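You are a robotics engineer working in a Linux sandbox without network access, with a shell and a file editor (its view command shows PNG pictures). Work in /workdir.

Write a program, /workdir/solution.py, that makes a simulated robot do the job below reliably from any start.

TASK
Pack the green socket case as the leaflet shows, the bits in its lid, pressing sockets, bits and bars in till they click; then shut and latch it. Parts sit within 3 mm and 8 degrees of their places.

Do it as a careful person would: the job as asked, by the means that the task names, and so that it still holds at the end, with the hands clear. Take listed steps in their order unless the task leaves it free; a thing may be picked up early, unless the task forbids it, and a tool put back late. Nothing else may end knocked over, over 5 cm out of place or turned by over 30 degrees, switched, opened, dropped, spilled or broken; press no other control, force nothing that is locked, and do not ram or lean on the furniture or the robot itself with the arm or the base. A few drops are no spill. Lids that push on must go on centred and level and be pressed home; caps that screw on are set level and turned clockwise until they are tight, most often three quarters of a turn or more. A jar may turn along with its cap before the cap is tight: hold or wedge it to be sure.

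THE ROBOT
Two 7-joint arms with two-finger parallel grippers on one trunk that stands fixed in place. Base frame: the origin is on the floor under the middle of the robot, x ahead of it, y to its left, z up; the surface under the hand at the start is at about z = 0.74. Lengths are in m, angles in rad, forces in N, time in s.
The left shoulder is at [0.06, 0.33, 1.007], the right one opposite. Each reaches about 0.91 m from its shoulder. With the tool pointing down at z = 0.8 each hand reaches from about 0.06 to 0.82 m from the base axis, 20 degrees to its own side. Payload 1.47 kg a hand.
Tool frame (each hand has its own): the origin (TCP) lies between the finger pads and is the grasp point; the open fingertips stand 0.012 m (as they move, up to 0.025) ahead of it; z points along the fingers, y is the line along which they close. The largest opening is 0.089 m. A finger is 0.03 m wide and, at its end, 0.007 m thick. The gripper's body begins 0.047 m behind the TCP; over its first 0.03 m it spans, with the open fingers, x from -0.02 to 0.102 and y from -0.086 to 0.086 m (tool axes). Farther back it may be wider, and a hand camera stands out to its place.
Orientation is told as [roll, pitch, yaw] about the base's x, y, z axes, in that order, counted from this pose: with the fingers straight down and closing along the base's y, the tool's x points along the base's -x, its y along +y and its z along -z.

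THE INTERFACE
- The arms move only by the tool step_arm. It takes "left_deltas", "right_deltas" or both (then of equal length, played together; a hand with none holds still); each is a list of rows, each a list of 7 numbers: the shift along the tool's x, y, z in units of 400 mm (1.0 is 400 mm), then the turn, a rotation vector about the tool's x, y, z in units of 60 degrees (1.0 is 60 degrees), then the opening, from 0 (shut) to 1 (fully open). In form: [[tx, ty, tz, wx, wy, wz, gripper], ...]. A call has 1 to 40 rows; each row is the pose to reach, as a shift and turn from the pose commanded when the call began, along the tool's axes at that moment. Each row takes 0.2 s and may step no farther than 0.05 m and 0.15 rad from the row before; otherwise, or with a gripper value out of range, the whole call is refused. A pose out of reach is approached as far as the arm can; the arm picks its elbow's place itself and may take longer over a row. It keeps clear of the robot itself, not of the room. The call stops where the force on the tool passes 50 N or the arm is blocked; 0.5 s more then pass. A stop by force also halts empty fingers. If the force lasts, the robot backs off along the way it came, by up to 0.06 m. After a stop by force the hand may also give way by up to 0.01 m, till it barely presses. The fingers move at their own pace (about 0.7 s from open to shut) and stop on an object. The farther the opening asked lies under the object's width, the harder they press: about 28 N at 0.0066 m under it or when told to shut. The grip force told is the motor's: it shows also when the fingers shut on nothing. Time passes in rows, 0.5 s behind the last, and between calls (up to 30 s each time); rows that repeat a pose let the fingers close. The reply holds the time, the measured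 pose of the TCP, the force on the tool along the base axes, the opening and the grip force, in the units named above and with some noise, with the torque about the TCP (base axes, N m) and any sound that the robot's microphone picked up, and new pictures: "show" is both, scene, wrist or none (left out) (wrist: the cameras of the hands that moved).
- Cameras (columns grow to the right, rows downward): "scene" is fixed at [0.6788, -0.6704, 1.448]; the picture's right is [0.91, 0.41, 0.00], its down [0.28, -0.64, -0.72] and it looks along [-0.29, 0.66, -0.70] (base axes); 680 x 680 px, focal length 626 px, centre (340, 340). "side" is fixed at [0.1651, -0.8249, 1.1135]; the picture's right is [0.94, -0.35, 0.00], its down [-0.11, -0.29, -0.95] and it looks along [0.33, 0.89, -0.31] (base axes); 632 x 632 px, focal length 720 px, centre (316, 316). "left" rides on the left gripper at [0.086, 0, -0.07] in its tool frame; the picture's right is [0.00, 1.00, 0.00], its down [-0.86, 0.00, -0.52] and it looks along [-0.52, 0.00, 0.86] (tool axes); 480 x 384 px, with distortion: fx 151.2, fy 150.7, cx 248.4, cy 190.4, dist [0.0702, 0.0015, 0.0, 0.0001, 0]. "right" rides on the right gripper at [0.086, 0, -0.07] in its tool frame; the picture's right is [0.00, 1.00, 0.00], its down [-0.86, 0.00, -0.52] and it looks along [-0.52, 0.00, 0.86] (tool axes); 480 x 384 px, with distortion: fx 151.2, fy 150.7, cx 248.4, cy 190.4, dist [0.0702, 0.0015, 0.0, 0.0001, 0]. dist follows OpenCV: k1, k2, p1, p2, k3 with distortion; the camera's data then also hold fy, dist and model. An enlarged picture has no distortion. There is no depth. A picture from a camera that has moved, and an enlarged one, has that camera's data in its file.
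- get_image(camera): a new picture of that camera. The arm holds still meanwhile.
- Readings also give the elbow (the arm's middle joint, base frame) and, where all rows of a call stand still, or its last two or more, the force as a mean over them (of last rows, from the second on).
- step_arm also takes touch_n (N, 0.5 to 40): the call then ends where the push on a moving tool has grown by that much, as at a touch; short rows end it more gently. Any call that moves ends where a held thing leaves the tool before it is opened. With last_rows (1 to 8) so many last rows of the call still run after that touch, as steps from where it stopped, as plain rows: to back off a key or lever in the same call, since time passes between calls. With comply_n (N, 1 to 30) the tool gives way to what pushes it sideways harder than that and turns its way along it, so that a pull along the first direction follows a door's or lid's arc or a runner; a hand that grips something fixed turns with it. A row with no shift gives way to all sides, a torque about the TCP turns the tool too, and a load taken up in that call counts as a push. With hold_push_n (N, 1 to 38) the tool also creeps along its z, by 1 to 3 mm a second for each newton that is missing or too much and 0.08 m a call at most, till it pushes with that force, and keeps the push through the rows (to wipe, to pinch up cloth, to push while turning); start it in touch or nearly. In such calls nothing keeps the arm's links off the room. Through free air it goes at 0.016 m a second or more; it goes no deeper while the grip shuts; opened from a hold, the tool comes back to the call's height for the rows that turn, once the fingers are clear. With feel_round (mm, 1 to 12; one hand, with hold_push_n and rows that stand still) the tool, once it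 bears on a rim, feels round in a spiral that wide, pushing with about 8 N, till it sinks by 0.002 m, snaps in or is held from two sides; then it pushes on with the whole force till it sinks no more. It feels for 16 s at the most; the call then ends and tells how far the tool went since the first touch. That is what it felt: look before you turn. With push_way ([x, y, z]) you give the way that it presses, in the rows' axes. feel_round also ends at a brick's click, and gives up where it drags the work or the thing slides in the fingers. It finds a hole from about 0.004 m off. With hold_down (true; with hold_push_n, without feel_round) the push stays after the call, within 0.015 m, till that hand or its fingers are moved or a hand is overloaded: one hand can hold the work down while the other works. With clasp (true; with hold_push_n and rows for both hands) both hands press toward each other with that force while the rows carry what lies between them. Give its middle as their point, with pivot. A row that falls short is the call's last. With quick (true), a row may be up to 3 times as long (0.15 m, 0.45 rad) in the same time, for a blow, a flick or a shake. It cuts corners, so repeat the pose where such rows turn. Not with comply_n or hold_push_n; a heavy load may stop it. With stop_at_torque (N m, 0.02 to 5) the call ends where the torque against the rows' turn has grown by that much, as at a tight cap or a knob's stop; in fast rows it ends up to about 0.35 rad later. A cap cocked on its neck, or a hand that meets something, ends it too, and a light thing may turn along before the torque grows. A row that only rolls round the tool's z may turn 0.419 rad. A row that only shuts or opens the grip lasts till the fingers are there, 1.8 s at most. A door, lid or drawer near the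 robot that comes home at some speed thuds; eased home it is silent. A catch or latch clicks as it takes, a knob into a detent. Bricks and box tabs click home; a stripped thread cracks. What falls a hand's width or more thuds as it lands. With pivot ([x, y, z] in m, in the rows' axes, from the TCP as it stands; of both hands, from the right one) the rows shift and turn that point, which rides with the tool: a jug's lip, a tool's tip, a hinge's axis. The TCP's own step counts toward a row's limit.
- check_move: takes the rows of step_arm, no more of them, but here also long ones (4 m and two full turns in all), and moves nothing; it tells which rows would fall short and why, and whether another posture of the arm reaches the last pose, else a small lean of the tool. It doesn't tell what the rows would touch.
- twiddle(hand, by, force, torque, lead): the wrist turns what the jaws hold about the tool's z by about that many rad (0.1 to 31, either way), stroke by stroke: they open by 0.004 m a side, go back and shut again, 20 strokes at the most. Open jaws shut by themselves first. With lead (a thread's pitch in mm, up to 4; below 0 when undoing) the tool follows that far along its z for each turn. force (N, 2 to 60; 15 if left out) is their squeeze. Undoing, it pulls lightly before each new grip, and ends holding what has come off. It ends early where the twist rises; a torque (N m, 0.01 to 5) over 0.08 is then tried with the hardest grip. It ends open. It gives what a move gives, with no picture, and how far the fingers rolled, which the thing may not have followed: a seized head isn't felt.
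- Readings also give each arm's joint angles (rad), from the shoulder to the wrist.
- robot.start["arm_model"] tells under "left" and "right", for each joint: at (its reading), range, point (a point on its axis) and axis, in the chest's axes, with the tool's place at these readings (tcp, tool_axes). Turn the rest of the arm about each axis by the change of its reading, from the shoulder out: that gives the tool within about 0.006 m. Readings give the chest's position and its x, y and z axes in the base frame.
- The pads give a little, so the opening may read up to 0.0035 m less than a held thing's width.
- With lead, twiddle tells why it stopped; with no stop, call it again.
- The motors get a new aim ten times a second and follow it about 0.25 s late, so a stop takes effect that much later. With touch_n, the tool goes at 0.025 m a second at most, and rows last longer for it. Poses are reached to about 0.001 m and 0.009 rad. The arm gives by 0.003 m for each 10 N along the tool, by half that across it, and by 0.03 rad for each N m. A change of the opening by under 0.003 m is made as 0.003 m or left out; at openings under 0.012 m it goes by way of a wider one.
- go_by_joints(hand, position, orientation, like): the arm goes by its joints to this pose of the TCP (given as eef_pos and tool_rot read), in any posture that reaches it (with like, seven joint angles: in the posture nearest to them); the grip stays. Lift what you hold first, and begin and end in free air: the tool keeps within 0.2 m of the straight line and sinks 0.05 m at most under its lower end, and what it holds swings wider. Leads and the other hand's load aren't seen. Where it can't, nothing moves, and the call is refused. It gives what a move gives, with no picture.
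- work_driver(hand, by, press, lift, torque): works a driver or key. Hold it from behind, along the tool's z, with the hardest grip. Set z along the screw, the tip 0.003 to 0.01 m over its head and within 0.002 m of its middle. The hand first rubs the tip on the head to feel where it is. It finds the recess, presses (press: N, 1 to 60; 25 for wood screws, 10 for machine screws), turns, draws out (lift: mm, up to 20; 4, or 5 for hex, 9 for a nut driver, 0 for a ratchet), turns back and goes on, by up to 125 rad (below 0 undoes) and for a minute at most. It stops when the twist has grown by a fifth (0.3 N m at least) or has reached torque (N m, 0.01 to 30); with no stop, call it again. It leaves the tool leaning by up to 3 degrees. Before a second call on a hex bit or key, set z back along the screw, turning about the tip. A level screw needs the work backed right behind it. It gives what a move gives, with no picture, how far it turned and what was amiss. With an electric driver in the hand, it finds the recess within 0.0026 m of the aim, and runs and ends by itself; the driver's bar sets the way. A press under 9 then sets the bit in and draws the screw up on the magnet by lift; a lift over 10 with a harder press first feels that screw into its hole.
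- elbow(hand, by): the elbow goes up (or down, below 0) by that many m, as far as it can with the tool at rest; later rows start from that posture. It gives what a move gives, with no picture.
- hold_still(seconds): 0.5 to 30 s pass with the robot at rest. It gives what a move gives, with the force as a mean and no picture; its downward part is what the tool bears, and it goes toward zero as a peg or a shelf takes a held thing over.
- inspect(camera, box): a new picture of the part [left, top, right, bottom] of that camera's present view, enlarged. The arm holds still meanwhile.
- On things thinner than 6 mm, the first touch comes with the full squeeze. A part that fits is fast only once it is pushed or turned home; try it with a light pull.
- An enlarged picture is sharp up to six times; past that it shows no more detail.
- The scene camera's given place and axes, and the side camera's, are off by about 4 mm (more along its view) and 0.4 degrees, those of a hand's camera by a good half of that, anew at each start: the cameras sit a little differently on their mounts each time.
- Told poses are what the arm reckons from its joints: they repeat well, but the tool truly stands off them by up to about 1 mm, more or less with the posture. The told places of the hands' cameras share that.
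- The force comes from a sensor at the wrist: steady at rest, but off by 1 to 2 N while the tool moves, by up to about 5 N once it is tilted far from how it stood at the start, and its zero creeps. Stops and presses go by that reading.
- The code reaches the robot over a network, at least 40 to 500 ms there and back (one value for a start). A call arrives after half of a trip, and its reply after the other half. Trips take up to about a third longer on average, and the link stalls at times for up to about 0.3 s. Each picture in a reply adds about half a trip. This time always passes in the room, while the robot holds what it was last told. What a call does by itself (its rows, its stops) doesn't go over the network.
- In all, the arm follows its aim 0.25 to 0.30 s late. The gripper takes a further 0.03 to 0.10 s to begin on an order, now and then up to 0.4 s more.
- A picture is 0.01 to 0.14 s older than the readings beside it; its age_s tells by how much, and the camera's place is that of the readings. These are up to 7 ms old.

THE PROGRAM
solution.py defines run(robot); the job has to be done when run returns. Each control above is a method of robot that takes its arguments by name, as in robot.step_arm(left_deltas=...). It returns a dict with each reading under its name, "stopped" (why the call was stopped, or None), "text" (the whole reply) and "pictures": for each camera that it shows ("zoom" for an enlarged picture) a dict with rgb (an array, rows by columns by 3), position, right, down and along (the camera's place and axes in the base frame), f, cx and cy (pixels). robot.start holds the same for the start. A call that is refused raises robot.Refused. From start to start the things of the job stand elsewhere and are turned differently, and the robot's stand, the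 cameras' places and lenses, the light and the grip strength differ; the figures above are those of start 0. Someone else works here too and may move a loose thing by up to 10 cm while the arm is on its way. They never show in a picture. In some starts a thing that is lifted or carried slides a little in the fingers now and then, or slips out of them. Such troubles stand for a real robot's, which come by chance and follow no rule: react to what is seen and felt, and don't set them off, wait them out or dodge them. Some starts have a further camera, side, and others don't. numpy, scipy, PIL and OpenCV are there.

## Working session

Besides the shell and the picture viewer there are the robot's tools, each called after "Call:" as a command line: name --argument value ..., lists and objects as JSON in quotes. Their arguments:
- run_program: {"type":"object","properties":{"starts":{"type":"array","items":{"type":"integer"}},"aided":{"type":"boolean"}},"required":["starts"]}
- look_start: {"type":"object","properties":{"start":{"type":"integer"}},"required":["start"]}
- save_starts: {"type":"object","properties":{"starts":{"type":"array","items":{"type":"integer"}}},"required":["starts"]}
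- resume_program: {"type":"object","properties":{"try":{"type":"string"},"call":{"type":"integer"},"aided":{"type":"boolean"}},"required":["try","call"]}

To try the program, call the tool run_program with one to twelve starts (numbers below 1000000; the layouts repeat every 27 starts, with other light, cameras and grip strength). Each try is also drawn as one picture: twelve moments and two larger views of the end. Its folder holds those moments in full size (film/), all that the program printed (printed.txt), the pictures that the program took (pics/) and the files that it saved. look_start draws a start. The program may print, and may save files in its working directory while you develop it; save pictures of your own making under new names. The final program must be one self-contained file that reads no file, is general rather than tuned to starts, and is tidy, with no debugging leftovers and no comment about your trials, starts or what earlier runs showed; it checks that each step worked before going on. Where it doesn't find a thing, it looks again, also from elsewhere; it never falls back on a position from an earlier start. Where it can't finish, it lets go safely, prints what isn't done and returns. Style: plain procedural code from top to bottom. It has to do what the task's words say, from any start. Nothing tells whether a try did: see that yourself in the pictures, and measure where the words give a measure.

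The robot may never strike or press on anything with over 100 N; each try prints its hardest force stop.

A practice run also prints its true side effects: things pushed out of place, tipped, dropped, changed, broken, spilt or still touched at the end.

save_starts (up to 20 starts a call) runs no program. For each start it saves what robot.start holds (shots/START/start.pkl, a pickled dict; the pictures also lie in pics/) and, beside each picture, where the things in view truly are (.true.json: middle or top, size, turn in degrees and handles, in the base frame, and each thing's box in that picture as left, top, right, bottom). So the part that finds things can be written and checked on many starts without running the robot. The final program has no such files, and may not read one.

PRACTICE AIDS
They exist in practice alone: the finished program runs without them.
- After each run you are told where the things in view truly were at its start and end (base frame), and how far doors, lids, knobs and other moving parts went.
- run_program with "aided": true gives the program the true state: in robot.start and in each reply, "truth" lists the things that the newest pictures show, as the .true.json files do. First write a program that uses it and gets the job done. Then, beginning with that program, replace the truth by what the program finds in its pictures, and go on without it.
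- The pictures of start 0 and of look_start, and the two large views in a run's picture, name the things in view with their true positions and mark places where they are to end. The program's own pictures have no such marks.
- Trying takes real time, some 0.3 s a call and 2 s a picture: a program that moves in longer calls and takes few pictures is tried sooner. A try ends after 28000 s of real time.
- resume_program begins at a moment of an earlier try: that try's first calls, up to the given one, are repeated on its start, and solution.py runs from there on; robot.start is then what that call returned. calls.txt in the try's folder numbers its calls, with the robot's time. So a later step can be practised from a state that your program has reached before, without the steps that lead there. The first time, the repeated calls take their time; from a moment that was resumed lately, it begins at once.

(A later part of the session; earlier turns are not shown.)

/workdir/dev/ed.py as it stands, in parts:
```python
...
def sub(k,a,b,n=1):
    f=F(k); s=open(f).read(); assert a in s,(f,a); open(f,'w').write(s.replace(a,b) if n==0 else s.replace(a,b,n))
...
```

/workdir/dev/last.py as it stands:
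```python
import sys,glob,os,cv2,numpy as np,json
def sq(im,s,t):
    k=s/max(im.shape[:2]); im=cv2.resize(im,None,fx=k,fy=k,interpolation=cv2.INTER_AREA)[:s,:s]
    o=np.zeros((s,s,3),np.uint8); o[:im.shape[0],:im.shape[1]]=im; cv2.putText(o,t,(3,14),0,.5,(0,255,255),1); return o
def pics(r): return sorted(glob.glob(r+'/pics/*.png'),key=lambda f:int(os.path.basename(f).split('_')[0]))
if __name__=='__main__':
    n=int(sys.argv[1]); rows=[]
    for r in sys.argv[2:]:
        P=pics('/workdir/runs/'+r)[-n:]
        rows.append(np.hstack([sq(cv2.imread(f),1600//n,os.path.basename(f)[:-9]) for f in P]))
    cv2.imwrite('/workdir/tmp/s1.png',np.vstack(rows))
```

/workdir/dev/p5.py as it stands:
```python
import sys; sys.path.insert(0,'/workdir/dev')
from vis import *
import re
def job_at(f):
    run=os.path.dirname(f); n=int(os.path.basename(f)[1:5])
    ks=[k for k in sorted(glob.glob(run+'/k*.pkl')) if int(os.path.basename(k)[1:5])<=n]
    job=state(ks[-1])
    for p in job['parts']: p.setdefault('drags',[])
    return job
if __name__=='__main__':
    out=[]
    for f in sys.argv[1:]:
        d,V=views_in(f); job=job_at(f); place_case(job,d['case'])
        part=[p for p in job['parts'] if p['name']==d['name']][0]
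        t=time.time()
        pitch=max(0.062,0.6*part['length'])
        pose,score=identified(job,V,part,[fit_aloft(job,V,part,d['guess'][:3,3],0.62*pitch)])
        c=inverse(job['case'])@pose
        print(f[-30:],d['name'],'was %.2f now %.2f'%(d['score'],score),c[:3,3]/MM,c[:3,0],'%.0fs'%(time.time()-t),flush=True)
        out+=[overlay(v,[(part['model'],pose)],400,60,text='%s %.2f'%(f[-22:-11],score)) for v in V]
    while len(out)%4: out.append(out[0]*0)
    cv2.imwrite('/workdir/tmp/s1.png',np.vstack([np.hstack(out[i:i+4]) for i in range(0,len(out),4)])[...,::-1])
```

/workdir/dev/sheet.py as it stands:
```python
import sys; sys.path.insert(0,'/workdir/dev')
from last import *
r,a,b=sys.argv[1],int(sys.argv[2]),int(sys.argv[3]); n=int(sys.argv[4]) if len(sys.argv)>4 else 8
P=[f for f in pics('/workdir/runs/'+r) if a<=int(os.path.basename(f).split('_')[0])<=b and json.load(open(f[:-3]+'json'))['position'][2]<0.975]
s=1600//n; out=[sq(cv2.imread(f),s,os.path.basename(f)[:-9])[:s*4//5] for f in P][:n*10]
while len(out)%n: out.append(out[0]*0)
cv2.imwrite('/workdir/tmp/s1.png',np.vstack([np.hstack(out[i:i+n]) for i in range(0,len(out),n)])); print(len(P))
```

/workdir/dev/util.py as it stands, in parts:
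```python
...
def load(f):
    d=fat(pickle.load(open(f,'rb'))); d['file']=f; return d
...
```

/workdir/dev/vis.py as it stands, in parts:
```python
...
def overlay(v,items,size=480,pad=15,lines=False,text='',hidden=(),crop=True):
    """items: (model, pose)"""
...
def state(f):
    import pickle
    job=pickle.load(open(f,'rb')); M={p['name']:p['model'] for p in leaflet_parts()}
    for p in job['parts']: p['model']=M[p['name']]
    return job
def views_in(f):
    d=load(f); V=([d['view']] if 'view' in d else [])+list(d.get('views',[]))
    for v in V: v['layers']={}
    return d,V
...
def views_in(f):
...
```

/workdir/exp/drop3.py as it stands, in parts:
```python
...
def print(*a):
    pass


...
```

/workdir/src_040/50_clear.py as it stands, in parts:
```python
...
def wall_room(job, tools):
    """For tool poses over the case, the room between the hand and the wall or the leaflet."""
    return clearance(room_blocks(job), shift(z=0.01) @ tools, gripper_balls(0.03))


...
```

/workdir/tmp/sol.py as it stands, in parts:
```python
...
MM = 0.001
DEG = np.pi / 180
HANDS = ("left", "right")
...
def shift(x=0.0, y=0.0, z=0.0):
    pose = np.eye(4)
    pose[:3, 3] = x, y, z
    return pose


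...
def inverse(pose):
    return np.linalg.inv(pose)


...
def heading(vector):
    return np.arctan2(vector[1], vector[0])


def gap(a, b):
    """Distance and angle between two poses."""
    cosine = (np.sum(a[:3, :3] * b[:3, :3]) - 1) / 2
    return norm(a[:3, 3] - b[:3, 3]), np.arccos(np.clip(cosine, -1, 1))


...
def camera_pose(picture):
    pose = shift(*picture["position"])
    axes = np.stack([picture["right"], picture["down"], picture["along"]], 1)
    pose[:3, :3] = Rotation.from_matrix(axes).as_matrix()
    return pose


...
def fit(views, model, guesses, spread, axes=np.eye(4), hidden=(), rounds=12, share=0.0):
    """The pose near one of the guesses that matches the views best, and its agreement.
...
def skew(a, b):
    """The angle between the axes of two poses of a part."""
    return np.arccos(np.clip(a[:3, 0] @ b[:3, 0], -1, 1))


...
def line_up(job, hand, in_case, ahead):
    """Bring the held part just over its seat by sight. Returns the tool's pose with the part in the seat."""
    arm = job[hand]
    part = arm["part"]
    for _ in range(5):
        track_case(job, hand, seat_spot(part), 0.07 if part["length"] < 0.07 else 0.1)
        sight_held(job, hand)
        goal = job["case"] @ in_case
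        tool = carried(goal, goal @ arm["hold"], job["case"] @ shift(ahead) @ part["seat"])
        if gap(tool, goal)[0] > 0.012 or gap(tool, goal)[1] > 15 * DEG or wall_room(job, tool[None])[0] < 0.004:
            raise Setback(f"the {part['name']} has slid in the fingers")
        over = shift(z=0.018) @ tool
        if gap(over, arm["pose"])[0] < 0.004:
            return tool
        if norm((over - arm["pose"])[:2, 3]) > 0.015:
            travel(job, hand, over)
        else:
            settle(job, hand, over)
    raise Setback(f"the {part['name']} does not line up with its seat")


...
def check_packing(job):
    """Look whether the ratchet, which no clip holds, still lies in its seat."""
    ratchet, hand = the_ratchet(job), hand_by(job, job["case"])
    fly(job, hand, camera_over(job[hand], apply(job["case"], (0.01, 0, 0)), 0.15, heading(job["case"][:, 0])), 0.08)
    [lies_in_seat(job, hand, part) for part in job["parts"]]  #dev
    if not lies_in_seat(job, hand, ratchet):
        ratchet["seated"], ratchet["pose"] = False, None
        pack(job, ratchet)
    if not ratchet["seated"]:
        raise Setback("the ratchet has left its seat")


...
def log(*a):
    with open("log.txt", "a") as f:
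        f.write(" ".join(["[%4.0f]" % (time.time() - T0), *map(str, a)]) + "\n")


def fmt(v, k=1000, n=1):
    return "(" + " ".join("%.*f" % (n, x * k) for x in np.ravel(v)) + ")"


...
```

View /workdir/tmp/s1.png

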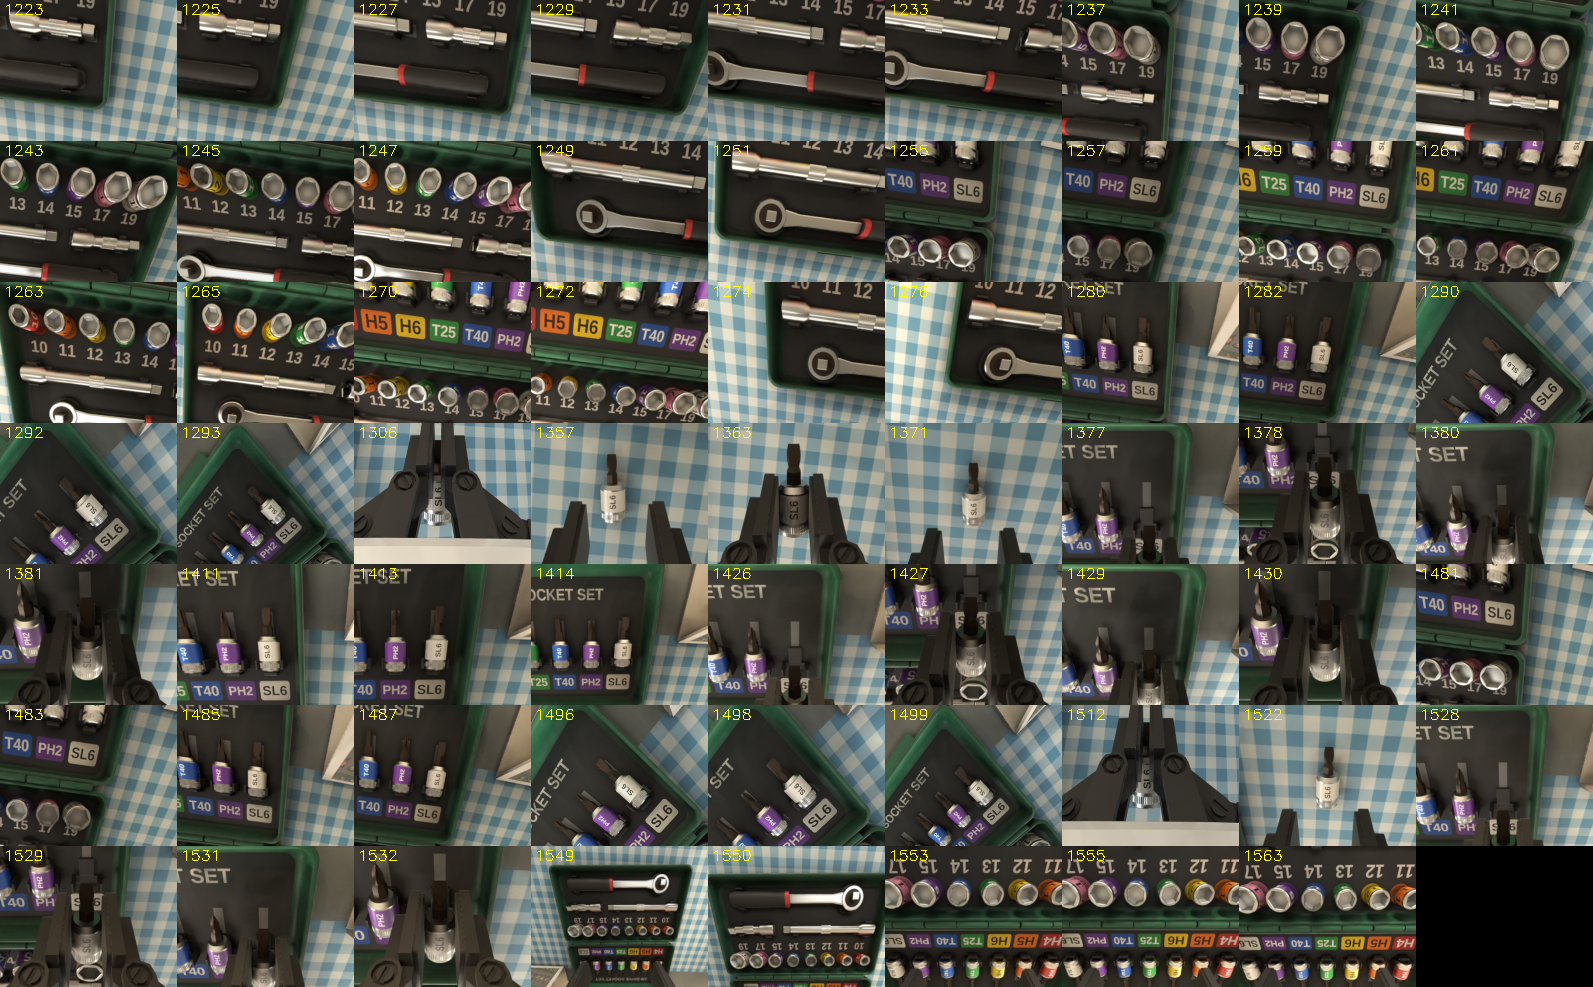

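```bash
cd /workdir && python3 - <<'E'
import sys; sys.path.insert(0,'dev')
from ed import *
sub('75','''        if gap(tool, goal)[0] > 0.012 or''','''        log("line up", fmt(gap(tool, goal)[0]), "%.1f deg" % (gap(tool, goal)[1] / DEG), "wall", fmt(wall_room(job, np.array([goal, tool]))))  #dev
        if gap(tool, goal)[0] > 0.012 or''')
sub('90','heading(job["case"][:, 0])), 0.08)','heading(job["case"][:, 0])), 0.02)')
E
python3 build.py; cat src/60_planning.py; sed -n 1,20p src/50_clear.py; sed -n 42,56p src/50_clear.py; sed -n 102,112p src/50_clear.py
```

```text
2539 lines


# ---------------------------------------------------------------- choosing grips and stops on the way

def skew(a, b):
    """The angle between the axes of two poses of a part."""
    return np.arccos(np.clip(a[:3, 0] @ b[:3, 0], -1, 1))


def carried(tool, part_pose, goal):
    """The tool's pose after the least turn and the shift that bring the part from its pose to the goal."""
    axis = unit(np.cross(part_pose[:3, 0], goal[:3, 0]))
    return shift(*goal[:3, 3]) @ turn(*axis * skew(part_pose, goal)) @ shift(*-part_pose[:3, 3]) @ tool


def turns_needed(part, pose):
    """How often the part has to be tipped by a quarter turn till it stands or lies as in its seat."""
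    return round(abs(part["seat"][2, 0] - np.sign(pose[2, 0]) * is_upright(pose)))


def grip_styles(part, pose):
    """Ways to take the part: yaws, roll and lean, where on the part (along, up) and on the pad (x, behind the tip),
    the width between the pads, and a cost, which is 0 for the grip that can seat it. In mm and degrees."""
    kind, width, length, both_ways = part["kind"], part["width"] / MM, part["length"] / MM, (0, 180)
    if is_upright(pose):
        thin_end_up = {"bit": [(-7, width), (11, 7)], "bar": [(8, 12)]} if pose[2, 0] > 0 else {}
        return [(range(0, 360, 15), 0, lean, 0, up, x, back - (kind == "bar"), across, cost)
                for up, across in thin_end_up.get(kind, [(length / 2 - 9, width)]) for lean, x, back, cost in
                [(0, 0, 1, 0.1 * turns_needed(part, pose)), (25, -4, 3, 0.5), (-25, 4, 3, 0.5),
                 (55, 6.5, 3.5, 1), (-35, -8.5, 3.5, 1)]]
    if kind == "ratchet":
        return [(both_ways, roll, lean, along, -4, x, 4 if roll else 6.5, 14, cost) for roll, lean, along, x, cost in
                [(0, 0, -10, 0, 0), (0, 0, -30, 0, 1), (0, 25, -14, -8, 1), (0, -25, -14, 8, 1),
                 (12, 0, -10, 0, 1.2), (-12, 0, -10, 0, 1.2)]]
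    if kind == "bar":
        width, places = 12, (-6, -25, 15) if length > 100 else (5,)
    else:
        places = (1.5, -9, -20, -28) if kind == "bit" else (0, 6, -6, 12, -12, 20, -20)
    styles = [(both_ways, roll, 0, along, 0, 0, 3.5 if roll else 5 - (kind == "bar"), width,
               0 if kind != "socket" and along == places[0] and not roll else 0.1 + abs(along) / 30 + abs(roll) / 12)
              for along in places for roll in (0, 11, -11)]
    places = {"socket": (0, 6, -6), "bit": (-10, -17), "bar": places}[kind]
    styles += [(both_ways, roll, lean, along, 0, x, 3.5 - (kind == "bar") - bool(roll), width, 0.3 + abs(roll) / 8)
               for along in places for roll in (0, 11, -11)
               for lean, x in [(20, -7), (-20, 7), (35, -7), (-35, 6.5), (55, -8.5)]]
    if length < 80:
        styles += [((90, 270), 0, lean, 0, 0, x, back, length, 1.5) for lean, x, back in
                   [(0, 0, 5), (0, 10, 5), (0, -10, 5), (25, -10, 4), (-25, 10, 4), (45, -10, 4)]]
    if kind == "socket":
        styles += [((90, 270), 0, 0, 0, 0, x, 5, length, 2) for x in (15, -15)]
    if kind == "bit":
        styles += [((yaw,), 0, 0, 12, 0, x, 3, 7, 1.5) for yaw, x in [(0, 11), (180, -11)]]
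    if not is_aloft(part, pose):
        return styles
    if kind == "bar":
        styles += [(both_ways, 0, lean, along, 0, x, back, across, 2)
                   for along, across in [(9 - length / 2, 17), (length / 2 - 15, 11)]
                   for lean, x, back in [(0, 0, 4), (20, -7, 2.5), (-20, 7, 2.5)]]
    if kind == "bit":
        styles += [(both_ways, roll, lean, 20, 0, x, 3.5, 6, 2)
                   for roll in (0, 11, -11) for lean, x in [(45, -11.5), (-35, 10.5)]]
    by_the_rims = (3, 6, width / 2) if kind == "socket" else None
    return styles + [(yaws, roll, lean, along, up, x, back, across, cost + up / 4)
                     for yaws, roll, lean, along, _, x, back, across, cost in styles
                     for up in (yaws != both_ways and by_the_rims or (back - 2,)) if up > 1]


def usable_grips(job, part, pose, least_room):
    """The grips on the part at that pose for which there is room and reach, the easiest first."""
    axis = UP if is_upright(pose) else pose[:3, 0]
    level = shift(*pose[:3, 3]) @ (np.eye(4) if axis is UP else turn(z=heading(axis)) @ turn(y=-np.arcsin(axis[2])))
    grips = []
    for yaws, roll, lean, along, up, x, back, width, cost in grip_styles(part, pose):
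        pad = turn(y=lean * DEG) @ shift(-x * MM, 0, back * MM - tip_reach(width * MM))
        grips += [{"tool": level @ tool_pose((along * MM, 0, up * MM), yaw * DEG, (roll * DEG, 0)) @ pad,
                   "width": width * MM, "seats": cost == 0, "tips": abs(lean) > 30 and not roll, "cost": cost}
                  for yaw in yaws]
    tools, widths = np.array([grip["tool"] for grip in grips]), np.array([grip["width"] for grip in grips])
    margins = np.array((6, 2.5, 1.3) if is_aloft(part, pose) else (6, 2.5)) * MM
    blocks, room = obstacles(job, part), np.zeros((len(margins), len(grips)))
    for width, (i, margin) in itertools.product(set(widths), enumerate(margins)):
        alike = widths == width
        room[i, alike] = np.minimum(clearance(blocks, tools[alike], gripper_balls(width + 2 * margin)), margin)
    in_closing = np.minimum.accumulate(room[::-1])[::-1]
    room = np.where(in_closing < 0, in_closing, room)
    if room.max() <= least_room:
        return []
    failures = [sum(gap(tool, failed)[0] < 0.006 and gap(tool, failed)[1] < 0.3 for failed in part["failed grips"])
                for tool in tools]
    askew = np.abs(tools[:, :3, 1] @ pose[:3, 0]) * is_upright(pose)
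    usable = []
    for hand in HANDS:
        costs = strain(room.max(0), reach(job, hand, tools), least_room) + 1.5 * np.square(failures) + 10 * askew
        usable += [{**grip, "hand": hand, "opening": grip["width"] + 2 * margins[rooms.argmax()], "room": rooms.max(),
                    "cost": grip["cost"] + cost} for grip, rooms, cost in zip(grips, room.T, costs) if cost < 12]
    return sorted(usable, key=lambda grip: grip["cost"])


def seating_tools(job, part, tool, pose):
    """The tool poses with which a part, taken at that pose, may go into its seat."""
    seat, yaw = job["case"] @ part["seat"], heading(job["case"][:, 0])
    if part["kind"] == "socket":
        turns = [turn(z=yaw + way * 90 * DEG - yaw_and_lean(tool)[0]) for way in (1, -1)]
    else:
        turns = [turn(z=heading(seat[:, 0]) - heading(pose[:, 0]))]
    return [carried(change @ tool, change @ pose, seat) for change in turns]


def free_spots(job, part, pose):
    """Places on the cloth where the part can be put down, the handiest first."""
    low, high = job["room"]["cloth"]
    points = GRID[::8, ::8].reshape(-1, 3) + 0.01 * UP
    points = points[np.all((points > low + (0.05, 0.03, -1)) & (points < high - (0.03, 0.03, -1)), axis=1)]
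    room = distance_to(obstacles(job, part), points)
    way = norm(points - pose[:3, 3]) + 1.5 * norm(points - (job["case"] @ part["seat"])[:3, 3])
    chosen = []
    for i in np.argsort(way - 6 * np.minimum(room, 0.07)):
        if room[i] > 0.03 and all(norm(points[i] - point) > 0.055 for point in chosen):
            chosen.append(points[i])
    return chosen[:16]


def ways_to_put_down(job, part, pose, grips, least_room):
    """Grips together with a pose of the tool that puts the part down elsewhere, the easiest first."""
    blocks, places, ways = obstacles(job, part), free_spots(job, part, pose), []
    for hand, tip in itertools.product(HANDS, (0, 90, -90) if turns_needed(part, pose) else (0,)):
        fitting = 0
        for grip in grips:
            if grip["hand"] != hand or (tip and not grip["tips"]) or fitting == 2 or not places:
                continue
            tipping = turn(*grip["tool"][:3, 1] * tip * DEG)
            rest = at_rest(part, tipping @ pose)
            tool, balls = carried(tipping @ grip["tool"], tipping @ pose, rest), gripper_balls(grip["opening"])
            topples = rest[2, 0] < -0.7 and part["kind"] != "socket"
            no_gain = tip and turns_needed(part, rest) >= turns_needed(part, pose)
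            if topples or no_gain or clearance([], shift(z=TABLE)[None] @ tool, balls)[0] < 0.003:
                continue
            fitting += 1
            moves = np.array([shift(*place[:2], TABLE) @ turn(z=yaw * DEG)
                              for place in places for yaw in range(0, 360, 30)])
            room = np.minimum(clearance(blocks, moves @ tool, balls),
                              clearance(blocks, shift(z=0.008) @ moves @ rest, part_balls(part, np.eye(4))) - 0.008)
            costs = strain(room, reach(job, hand, moves @ tool), max(least_room, 0.002))
            costs += 0.06 * (np.arange(len(moves)) // 12) + 0.15 * norm(rotation_vector(moves))
            ways += [{**grip, "goal": move @ tool, "rest": move @ rest, "cost": grip["cost"] + cost}
                     for move, cost in zip(moves, costs) if cost < 12]
    return sorted(ways, key=lambda way: way["cost"])


def best_way(job, part, pose, stops, least_room):
    """The first move of the easiest way to seat the part with that many stops on the table, or None."""
    grips = usable_grips(job, part, pose, least_room) if stops >= turns_needed(part, pose) else []
    if stops == 0:
        ways = []
        for hand in HANDS:
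            direct = [{**grip, "goal": goal, "rest": None} for grip in grips if grip["seats"] and grip["hand"] == hand
                      for goal in seating_tools(job, part, grip["tool"], pose)]
            if direct:
                goals = np.array([way["goal"] for way in direct])
                costs = strain(wall_room(job, goals) / 4, reach(job, hand, goals), 0.0025)
                ways += [{**way, "cost": way["cost"] + cost + 0.15 * gap(way["tool"], way["goal"])[1]}
                         for way, cost in zip(direct, costs) if cost < 12]
        return min(ways, key=lambda way: way["cost"], default=None)
    best, tried = None, []
    for way in ways_to_put_down(job, part, pose, grips, least_room):
        if len(tried) > 40 or (best and way["cost"] + 3 * stops + 0.6 > best["cost"]):
            break
        rest = way["rest"]
        if turns_needed(part, rest) >= stops:
            continue
        if all(gap(rest, before)[0] > 0.01 or skew(rest, before) > 1.2 for before in tried):
            tried.append(rest)
            onward = best_way(job, part, rest, stops - 1, least_room)
            if onward and (not best or way["cost"] + onward["cost"] + 3 < best["cost"]):
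                best = {**way, "cost": way["cost"] + onward["cost"] + 3}
            tried += [rest] * (0 if stops == 1 else 8 if not onward else 20)
    return best


def next_move(job, part):
    """The grip, the hand and the goal of the part's next move."""
    for least_room in (0.7 * MM, -2.5 * MM):
        best = None
        for stops in range(4):
            if best and best["cost"] < 3 * stops + 0.8:
                break
            way = best_way(job, part, part["pose"], stops, least_room)
            if way and (not best or way["cost"] < best["cost"]):
                best = way
        if best:
            return best
    forget_place(part)
    raise Setback(f"there is no way to take the {part['name']}")


# ---------------------------------------------------------------- keeping clear

TRAVEL_HEIGHT = TABLE + 0.095


def gripper_balls(opening):
    """The gripper as balls: x, y, z and radius in the tool's frame."""
    tip, half = tip_reach(opening) / MM, opening / MM / 2
    outline = [(x, tip) for x in range(-12, 13, 6)] + [(x, tip - back) for x in (-16, 16) for back in (3, 11, 20, 30)]
    balls = [(x, half + y, z, 0) for x, z in outline for y in (0, 6.2)]
    balls += [(x, half + 13, tip - back, 0) for x in (-8, 0, 8) for back in (9, 19, 30)]
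    balls += [(0, half + 18, tip - 48, 15), (0, 36 + 0.72 * half, -45, 20), (4, 25, -75, 32), (88, 10, -80, 15),
              (100, 10, -84, 15)]
    balls += [(x, -y, z, radius) for x, y, z, radius in balls]
    balls += [(0, 0, -125, 50), (-40, 0, -100, 22), (55, 0, -105, 18), (0, 0, -185, 50), (0, 0, -250, 65)]
    return np.array(balls) * MM


def block(pose, low, high, is_round=False):
    """A box, or a cylinder along x, between two corners in mm."""
    low, high = np.multiply(low, MM), np.multiply(high, MM)
    return inverse(pose @ shift(*(low + high) / 2)), (high - low) / 2, is_round


def room_blocks(job):
    room = job["room"]
    blocks = [block(shift(room["wall"], 0, TABLE), (0, -2000, 0), (300, 2000, 2000))]
    if room["leaflet"]:
        foot = shift(*room["leaflet"], TABLE)
        blocks.append(block(foot @ turn(y=15 * DEG), (-3, -600, -50), (200, 8, 380)))
    return blocks + [block(shift(*shoulder(job[hand])[:2], TABLE), (-70, -70, 0), (70, 70, 200)) for hand in HANDS]



def wall_room(job, tools):
    """For tool poses over the case, the room between the hand and the wall or the leaflet."""
    return clearance(room_blocks(job), shift(z=0.01) @ tools, gripper_balls(0.03))


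def raised(poses, height=TRAVEL_HEIGHT):
    poses = np.array(poses)
    poses[..., 2, 3] = np.maximum(poses[..., 2, 3], height)
    return poses
```

Call:
run_program --starts '[314,315,341,342]'

```text
start 314: the program ran to its end; ended at 1228 s after 899 calls; force stops 1, the hardest at 50 N; side effects: none; picture: runs/041_start314/film.png
truly, at the start (base frame, m): green socket case middle [0.437, -0.044, 0.753], turned -89.0 degrees; large ratchet middle [0.606, -0.338, 0.753], turned -84.0 degrees; ten millimetre socket middle [0.517, 0.196, 0.748], turned 97.0 degrees; eleven millimetre socket middle [0.332, -0.033, 0.749], turned 88.0 degrees; twelve millimetre socket middle [0.308, 0.007, 0.749], turned 53.0 degrees; thirteen millimetre socket middle [0.375, 0.211, 0.75], turned 20.0 degrees; fourteen millimetre socket middle [0.404, 0.148, 0.75], turned -54.0 degrees; fifteen millimetre socket middle [0.354, 0.161, 0.751], turned 6.0 degrees; seventeen millimetre socket middle [0.349, 0.328, 0.752], turned -156.0 degrees; nineteen millimetre socket middle [0.535, 0.315, 0.755], turned 132.0 degrees; red bit socket middle [0.462, -0.445, 0.749], turned 145.0 degrees; orange bit socket middle [0.523, -0.235, 0.749], turned -150.0 degrees; yellow bit socket middle [0.357, -0.227, 0.749], turned 90.0 degrees; green bit socket middle [0.478, -0.349, 0.749], turned -161.0 degrees; blue bit socket middle [0.373, -0.442, 0.749], turned -43.0 degrees; purple bit socket middle [0.431, -0.285, 0.749], turned 18.0 degrees
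truly, at the end (base frame, m): green socket case middle [0.426, -0.045, 0.753], turned -89.0 degrees; large ratchet middle [0.381, -0.052, 0.759], turned -89.0 degrees; ten millimetre socket middle [0.472, 0.066, 0.76], turned -83.0 degrees; eleven millimetre socket middle [0.473, 0.035, 0.76], turned -89.0 degrees; twelve millimetre socket middle [0.473, 0.005, 0.76], turned -123.0 degrees; thirteen millimetre socket middle [0.474, -0.026, 0.76], turned 171.0 degrees; fourteen millimetre socket middle [0.474, -0.057, 0.76], turned 96.0 degrees; fifteen millimetre socket middle [0.475, -0.088, 0.76], turned -174.0 degrees; seventeen millimetre socket middle [0.475, -0.12, 0.76], turned 53.0 degrees; nineteen millimetre socket middle [0.476, -0.151, 0.76], turned 134.0 degrees; red bit socket middle [0.425, 0.06, 0.777], turned 91.0 degrees; orange bit socket middle [0.426, 0.025, 0.777], turned 92.0 degrees; yellow bit socket middle [0.427, -0.01, 0.777], turned 92.0 degrees; green bit socket middle [0.427, -0.045, 0.777], turned 91.0 degrees; blue bit socket middle [0.428, -0.08, 0.777], turned 91.0 degrees; purple bit socket middle [0.428, -0.115, 0.777], turned 90.0 degrees
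The case is packed, shut and latched.

start 315: the program ran to its end; ended at 1345 s after 1094 calls; force stops 0; side effects: none; picture: runs/041_start315/film.png
truly, at the start (base frame, m): green socket case middle [0.516, -0.043, 0.753], turned -87.0 degrees; large ratchet middle [0.628, -0.317, 0.753], turned -92.0 degrees; ten millimetre socket middle [0.617, 0.264, 0.748], turned -116.0 degrees; eleven millimetre socket middle [0.343, 0.275, 0.749], turned -54.0 degrees; twelve millimetre socket middle [0.439, 0.339, 0.749], turned -94.0 degrees; thirteen millimetre socket middle [0.468, 0.25, 0.75], turned -50.0 degrees; fourteen millimetre socket middle [0.465, 0.151, 0.75], turned 111.0 degrees; fifteen millimetre socket middle [0.376, 0.357, 0.751], turned -48.0 degrees; seventeen millimetre socket middle [0.418, 0.17, 0.752], turned -6.0 degrees; nineteen millimetre socket middle [0.39, 0.054, 0.755], turned 120.0 degrees; red bit socket middle [0.506, -0.464, 0.749], turned 110.0 degrees; orange bit socket middle [0.395, -0.436, 0.749], turned 25.0 degrees; yellow bit socket middle [0.318, -0.332, 0.749], turned -1.0 degrees; green bit socket middle [0.369, -0.245, 0.749], turned -172.0 degrees; blue bit socket middle [0.424, -0.232, 0.749], turned -54.0 degrees; purple bit socket middle [0.372, -0.351, 0.749], turned -1.0 degrees
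truly, at the end (base frame, m): green socket case middle [0.477, -0.047, 0.753], turned -88.0 degrees; large ratchet middle [0.433, -0.055, 0.759], turned -87.0 degrees; ten millimetre socket middle [0.521, 0.065, 0.76], turned 68.0 degrees; eleven millimetre socket middle [0.522, 0.034, 0.76], turned 159.0 degrees; twelve millimetre socket middle [0.523, 0.004, 0.76], turned 92.0 degrees; thirteen millimetre socket middle [0.525, -0.027, 0.76], turned 105.0 degrees; fourteen millimetre socket middle [0.526, -0.058, 0.76], turned -98.0 degrees; fifteen millimetre socket middle [0.527, -0.089, 0.76], turned 75.0 degrees; seventeen millimetre socket middle [0.529, -0.12, 0.76], turned -128.0 degrees; nineteen millimetre socket middle [0.53, -0.152, 0.76], turned 121.0 degrees; red bit socket middle [0.474, 0.058, 0.777], turned 93.0 degrees; orange bit socket middle [0.476, 0.023, 0.777], turned -122.0 degrees; yellow bit socket middle [0.477, -0.012, 0.777], turned 92.0 degrees; green bit socket middle [0.479, -0.047, 0.777], turned 93.0 degrees; blue bit socket middle [0.48, -0.082, 0.777], turned 92.0 degrees; purple bit socket middle [0.482, -0.117, 0.777], turned 93.0 degrees
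Setback with the 14 mm socket: it has slipped out of the fingers
Setback with the orange bit: it has slipped out of the fingers
Setback with the green bit: it has slipped out of the fingers
The case is packed, shut and latched.

start 341: the program ran to its end; ended at 1118 s after 907 calls; force stops 0; side effects: none; picture: runs/041_start341/film.png
truly, at the start (base frame, m): green socket case middle [0.437, -0.044, 0.753], turned -89.0 degrees; large ratchet middle [0.606, -0.338, 0.753], turned -84.0 degrees; ten millimetre socket middle [0.517, 0.196, 0.748], turned 97.0 degrees; eleven millimetre socket middle [0.332, -0.033, 0.749], turned 88.0 degrees; twelve millimetre socket middle [0.308, 0.007, 0.749], turned 53.0 degrees; thirteen millimetre socket middle [0.375, 0.211, 0.75], turned 20.0 degrees; fourteen millimetre socket middle [0.404, 0.148, 0.75], turned -54.0 degrees; fifteen millimetre socket middle [0.354, 0.161, 0.751], turned 6.0 degrees; seventeen millimetre socket middle [0.349, 0.328, 0.752], turned -156.0 degrees; nineteen millimetre socket middle [0.535, 0.315, 0.755], turned 132.0 degrees; red bit socket middle [0.462, -0.445, 0.749], turned 145.0 degrees; orange bit socket middle [0.523, -0.235, 0.749], turned -150.0 degrees; yellow bit socket middle [0.357, -0.227, 0.749], turned 90.0 degrees; green bit socket middle [0.478, -0.349, 0.749], turned -161.0 degrees; blue bit socket middle [0.373, -0.442, 0.749], turned -43.0 degrees; purple bit socket middle [0.431, -0.285, 0.749], turned 18.0 degrees
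truly, at the end (base frame, m): green socket case middle [0.426, -0.044, 0.753], turned -89.0 degrees; large ratchet middle [0.381, -0.051, 0.759], turned -89.0 degrees; ten millimetre socket middle [0.473, 0.066, 0.76], turned -83.0 degrees; eleven millimetre socket middle [0.473, 0.036, 0.76], turned -94.0 degrees; twelve millimetre socket middle [0.474, 0.006, 0.761], turned -157.0 degrees; thirteen millimetre socket middle [0.474, -0.025, 0.76], turned 169.0 degrees; fourteen millimetre socket middle [0.475, -0.056, 0.76], turned 157.0 degrees; fifteen millimetre socket middle [0.475, -0.087, 0.76], turned -174.0 degrees; seventeen millimetre socket middle [0.476, -0.119, 0.76], turned 52.0 degrees; nineteen millimetre socket middle [0.477, -0.151, 0.76], turned 134.0 degrees; red bit socket middle [0.426, 0.061, 0.777], turned 90.0 degrees; orange bit socket middle [0.427, 0.026, 0.777], turned 91.0 degrees; yellow bit socket middle [0.427, -0.009, 0.777], turned 93.0 degrees; green bit socket middle [0.428, -0.044, 0.777], turned 90.0 degrees; blue bit socket middle [0.428, -0.079, 0.777], turned 90.0 degrees; purple bit socket middle [0.429, -0.114, 0.777], turned 91.0 degrees
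The case is packed, shut and latched.

start 342: the program ran to its end; ended at 1329 s after 948 calls; force stops 1, the hardest at 50 N; side effects: none; picture: runs/041_start342/film.png
truly, at the start (base frame, m): green socket case middle [0.516, -0.043, 0.753], turned -87.0 degrees; large ratchet middle [0.628, -0.317, 0.753], turned -92.0 degrees; ten millimetre socket middle [0.617, 0.264, 0.748], turned -116.0 degrees; eleven millimetre socket middle [0.343, 0.275, 0.749], turned -54.0 degrees; twelve millimetre socket middle [0.439, 0.339, 0.749], turned -94.0 degrees; thirteen millimetre socket middle [0.468, 0.25, 0.75], turned -50.0 degrees; fourteen millimetre socket middle [0.465, 0.151, 0.75], turned 111.0 degrees; fifteen millimetre socket middle [0.376, 0.357, 0.751], turned -48.0 degrees; seventeen millimetre socket middle [0.418, 0.17, 0.752], turned -6.0 degrees; nineteen millimetre socket middle [0.39, 0.054, 0.755], turned 120.0 degrees; red bit socket middle [0.506, -0.464, 0.749], turned 110.0 degrees; orange bit socket middle [0.395, -0.436, 0.749], turned 25.0 degrees; yellow bit socket middle [0.318, -0.332, 0.749], turned -1.0 degrees; green bit socket middle [0.369, -0.245, 0.749], turned -172.0 degrees; blue bit socket middle [0.424, -0.232, 0.749], turned -54.0 degrees; purple bit socket middle [0.372, -0.351, 0.749], turned -1.0 degrees
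truly, at the end (base frame, m): green socket case middle [0.486, -0.045, 0.753], turned -88.0 degrees; large ratchet middle [0.441, -0.053, 0.759], turned -88.0 degrees; ten millimetre socket middle [0.53, 0.067, 0.761], turned -173.0 degrees; eleven millimetre socket middle [0.531, 0.037, 0.76], turned 159.0 degrees; twelve millimetre socket middle [0.532, 0.006, 0.76], turned 89.0 degrees; thirteen millimetre socket middle [0.533, -0.025, 0.76], turned 100.0 degrees; fourteen millimetre socket middle [0.535, -0.056, 0.76], turned -68.0 degrees; fifteen millimetre socket middle [0.536, -0.087, 0.76], turned 163.0 degrees; seventeen millimetre socket middle [0.537, -0.118, 0.76], turned -124.0 degrees; nineteen millimetre socket middle [0.538, -0.15, 0.76], turned 121.0 degrees; red bit socket middle [0.483, 0.06, 0.777], turned 92.0 degrees; orange bit socket middle [0.485, 0.025, 0.777], turned 93.0 degrees; yellow bit socket middle [0.486, -0.01, 0.777], turned 91.0 degrees; green bit socket middle [0.487, -0.045, 0.777], turned 93.0 degrees; blue bit socket middle [0.489, -0.08, 0.777], turned 92.0 degrees; purple bit socket middle [0.49, -0.115, 0.777], turned 92.0 degrees
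Setback with the 10 mm socket: the fingers did not close on the 10 mm socket
The case is packed, shut and latched.
```

```bash
cd /workdir; for s in 314 315 341 342; do echo == $s; grep -h -e "line up" -e "draw" -e "--- lid" runs/041_start$s/log.txt | awk '/line up/{split($0,a,"wall \\("); split(a[2],b," "); if (b[1]<30||$4>6) print; next}{print}' | cut -c1-100 | tail -14; done; python3 - <<'E'
import sys; sys.path.insert(0,'/workdir/dev')
from p5 import *
for r in sorted(glob.glob('/workdir/runs/0[34]*')):
    s=int(r.split('start')[1])
    if s%27 in(17,18) and glob.glob(r+'/k*.pkl') and int(r[14:17])>=32:
        j=state(sorted(glob.glob(r+'/k*.pkl'))[-1]); print(r[14:],s%27,'%.3f'%j['room']['wall'],np.round(j['room']['leaflet'],3)*1000,j['room']['cloth'][0]*1000)
E
python3 dev/sheet.py 040_start314 480 700 9
```

```text
== 314
[ 671] line up (1.3) 0.7 deg wall (88.5 86.5)
[ 710] line up (1.2) 0.4 deg wall (87.0 86.6)
[ 713] line up (2.0) 3.0 deg wall (87.6 83.0)
[ 751] line up (1.2) 0.7 deg wall (90.3 91.3)
[ 754] line up (1.2) 3.0 deg wall (89.0 87.0)
[ 793] line up (1.2) 0.2 deg wall (87.9 90.4)
[ 796] line up (1.2) 0.1 deg wall (86.9 89.6)
[ 833] line up (0.5) 1.1 deg wall (87.3 88.5)
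[ 836] line up (0.6) 1.3 deg wall (87.9 89.5)
[ 877] line up (0.3) 0.2 deg wall (73.4 73.4)
[ 880] line up (0.7) 0.6 deg wall (73.3 74.2)
[ 914] line up (1.5) 1.0 deg wall (39.0 37.3)
[ 917] line up (1.4) 0.7 deg wall (38.6 37.2)
[ 979] --- lid right (-90, 0, 0)
== 315
[ 830] line up (1.1) 0.0 deg wall (27.3 26.2)
[ 834] line up (1.2) 1.1 deg wall (27.4 26.8)
[ 915] line up (0.9) 1.6 deg wall (25.7 23.5)
[ 917] line up (1.0) 1.2 deg wall (25.6 27.6)
[ 927] line up (0.6) 1.6 deg wall (25.6 26.6)
[ 929] line up (0.6) 2.0 deg wall (25.8 28.5)
[ 968] line up (0.3) 0.7 deg wall (24.2 24.9)
[ 971] line up (0.4) 1.3 deg wall (24.8 26.0)
[1005] line up (1.4) 0.9 deg wall (22.6 22.6)
[1008] line up (1.4) 1.5 deg wall (22.9 22.7)
[1048] line up (0.2) 1.3 deg wall (22.5 24.3)
[1051] line up (0.5) 2.2 deg wall (22.5 23.9)
[1108] --- draw 0.022
[1124] --- lid right (-90, 0, 6)
== 341
[ 656] line up (0.2) 2.0 deg wall (85.4 83.9)
[ 693] line up (0.5) 3.3 deg wall (87.4 83.9)
[ 696] line up (0.7) 3.5 deg wall (87.5 84.6)
[ 701] line up (1.9) 3.6 deg wall (88.3 84.7)
[ 703] line up (1.9) 3.6 deg wall (86.6 83.0)
[ 721] line up (1.6) 1.1 deg wall (88.9 88.8)
[ 723] line up (1.4) 1.0 deg wall (89.4 90.3)
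[ 763] line up (1.5) 0.6 deg wall (89.6 91.6)
[ 765] line up (1.7) 0.6 deg wall (90.1 92.3)
[ 799] line up (0.6) 0.3 deg wall (77.2 77.4)
[ 803] line up (0.9) 0.5 deg wall (77.2 78.0)
[ 830] line up (0.7) 0.5 deg wall (43.0 43.7)
[ 833] line up (0.7) 2.0 deg wall (43.1 46.7)
[ 894] --- lid right (-90, 0, 0)
== 342
[ 781] line up (1.0) 0.7 deg wall (34.9 35.4)
[ 784] line up (1.0) 0.8 deg wall (35.4 36.0)
[ 835] line up (0.6) 0.6 deg wall (34.1 34.4)
[ 838] line up (0.8) 2.1 deg wall (33.9 34.3)
[ 894] line up (0.7) 1.1 deg wall (82.8 86.9)
[ 897] line up (0.8) 1.0 deg wall (82.7 86.8)
[ 942] line up (0.6) 0.2 deg wall (31.4 31.1)
[ 945] line up (0.9) 0.2 deg wall (31.8 31.1)
[ 993] line up (0.9) 0.5 deg wall (31.5 30.8)
[ 997] line up (0.6) 0.9 deg wall (31.5 32.1)
[1040] line up (0.5) 1.0 deg wall (25.0 25.0)
[1043] line up (0.9) 0.9 deg wall (24.0 23.6)
[1118] --- draw 0.011
[1133] --- lid right (-90, 0, 12)
032_start233 17 0.796 [ 678. -216.] [ 322. -428.  740.]
032_start234 18 0.800 [ 678. -218.] [ 322. -430.  740.]
033_start261 18 0.800 [ 676. -214.] [ 320. -428.  740.]
034_start287 17 0.796 [ 676. -216.] [ 322. -428.  740.]
034_start288 18 0.800 [ 676. -216.] [ 322. -430.  740.]
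035_start18 18 0.798 [ 676. -214.] [ 322. -428.  740.]
041_start314 17 0.798 [ 674. -214.] [ 320. -428.  740.]
041_start315 18 0.798 [ 680. -220.] [ 320. -432.  740.]
041_start341 17 0.798 [ 676. -218.] [ 324. -430.  740.]
041_start342 18 0.804 [ 680. -218.] [ 322. -430.  740.]
22
```

View /workdir/tmp/s1.png

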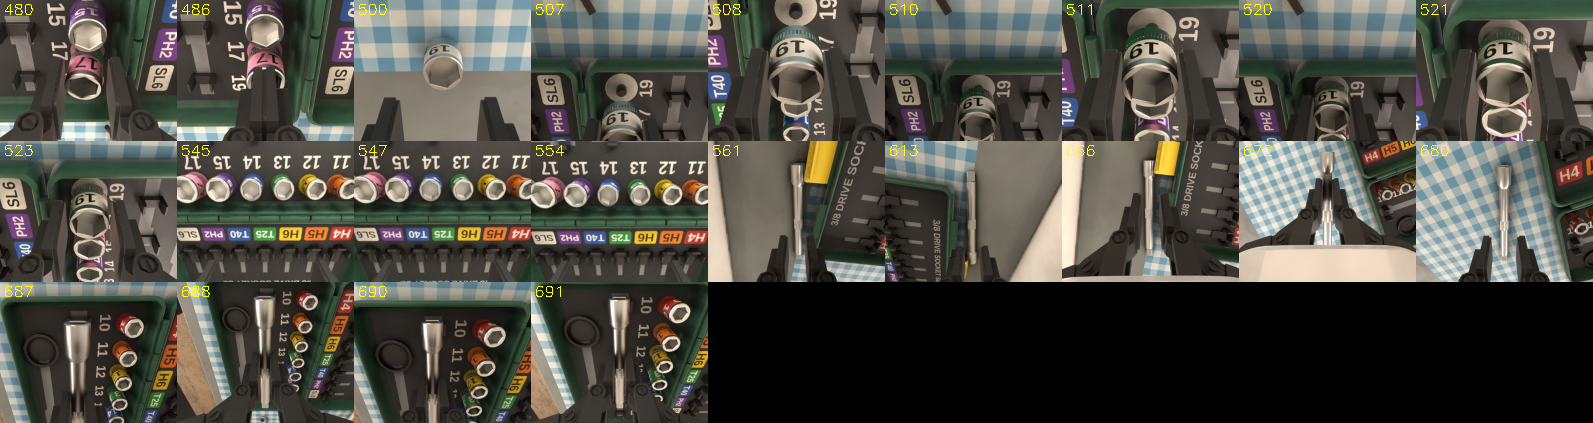

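```bash
cd /workdir && grep -h "held white bit" runs/0{30,32,33,34,41}_start*/log.txt | awk '{print $NF}' | sort | uniq -c | tr '\n' ' '; echo; grep -H "held white bit" runs/0{30,32,33,34,41}_start*/log.txt | awk '$(NF-2)>4' | cut -c1-120; cat > dev/p10.py <<'E'
import sys; sys.path.insert(0,'/workdir/dev')
from p5 import *
import json
def final_view(run,n,job,hand,width):
    f='/workdir/runs/%s/pics/%03d_zoom.'%(run,n); j=json.load(open(f+'json')); arm=job[hand]
    tool=camera_pose(j)@inverse(arm['mount'])
    return {'rgb':cv2.imread(f+'png')[...,::-1].copy(),'f':j['f'],'centre':np.array([j['cx'],j['cy']]),'camera':shift(*tool[:3,:3]@arm['mount_error'])@camera_pose(j),'tool':tool,'width':width,'cast':arm['cast'],'layers':{}}
if __name__=='__main__':
    out=[]
    for s,ns in [(315,(1378,1381,1427,1430,1529,1532))]:
        f=sorted(glob.glob('/workdir/runs/041_start%d/d*held.pkl'%s))[-1]; d,V=views_in(f); job=job_at(f); part=job['parts'][-1]
        hold=inverse(V[0]['tool'])@d['pose']; print(hold[:3]*[1,1,1,1000],d['score'])
        for n in ns:
          for hand in HANDS:
            v=final_view('040_start%d'%s,n,job,hand,V[0]['width']); guess=v['tool']@hold
            pose,score=fit([v],part['model'],[guess]*4,(1.5,.3,.3,.3,1,1),v['tool'])
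            p2,s2=fit([v],part['model'],[guess]*24,(4,.3,4,.3,8,1),v['tool'],(),16)
            print(n,hand,*['%.2f %s %.1f'%(b,((inverse(v['tool'])@a-hold)[:3,3]/MM).round(1),skew(a,guess)/DEG) for a,b in[(pose,score),(p2,s2)]])
          out.append(overlay(v,[(part['model'],p2)],400,60,text=str(n)))
    while len(out)%4: out.append(out[0]*0)
    cv2.imwrite('/workdir/tmp/s1.png',np.vstack([np.hstack(out[i:i+4]) for i in range(0,len(out),4)])[...,::-1])
E
timeout 300 python3 dev/p10.py
```

```text
      1 0.56       4 0.57       3 0.58       4 0.59       4 0.60       8 0.61       6 0.62       9 0.63      10 0.64      10 0.65       7 0.66      11 0.67      10 0.68       8 0.69       7 0.70       5 0.71       1 0.72       4 0.73 
runs/032_start234/log.txt:[1688] held white bit (-3.3 0.1 0.0) 5.9 deg 0.64
runs/034_start285/log.txt:[2014] held white bit (-1.8 0.1 0.1) 6.6 deg 0.62
[[ 1.    0.03  0.03 -2.03]
 [ 0.03 -1.   -0.    0.18]
 [ 0.03  0.   -1.   20.18]] 0.6500280730703709
1378 left 0.57 [-3.7  1.5 -0.8] 3.4 0.58 [-8.3  1.2  0.2] 5.4
1378 right 0.65 [ 0.2 -0.1  0.4] 0.6 0.67 [-2.2 -0.2 -1.1] 9.4
1381 left 0.43 [1.7 1.3 0.1] 2.3 0.52 [  4.5   0.6 -16.5] 17.1
1381 right 0.57 [ 0.6 -0.1  0.1] 0.6 0.59 [-4.9 -0.1 -0.2] 12.6
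1427 left 0.65 [-2.1  1.7  0. ] 2.4 0.66 [-2.8  1.6 -2.5] 10.3
1427 right 0.64 [-3.7 -0.2 -0.1] 1.9 0.70 [-0.4 -0.1  3. ] 3.1
1430 left 0.36 [ 0.3 -0.3 -0.2] 1.5 0.57 [  2.3   0.1 -10.2] 25.6
1430 right 0.53 [-3.6  0.1 -0.1] 0.8 0.64 [-2.3 -0.1 -1.1] 21.0
1529 left 0.53 [-6.7  1.4 -0.3] 2.0 0.60 [-4.3  1.5 -3.3] 4.7
1529 right 0.68 [-1.1 -0.  -0.1] 0.6 0.69 [-2.4 -0.1  0.7] 0.3
1532 left 0.52 [0.3 1.3 0.1] 1.3 0.56 [-3.1  1.5 -3.1] 2.4
1532 right 0.65 [-1.3 -0.1 -0. ] 0.9 0.65 [-1.4 -0.  -0. ] 1.2
```

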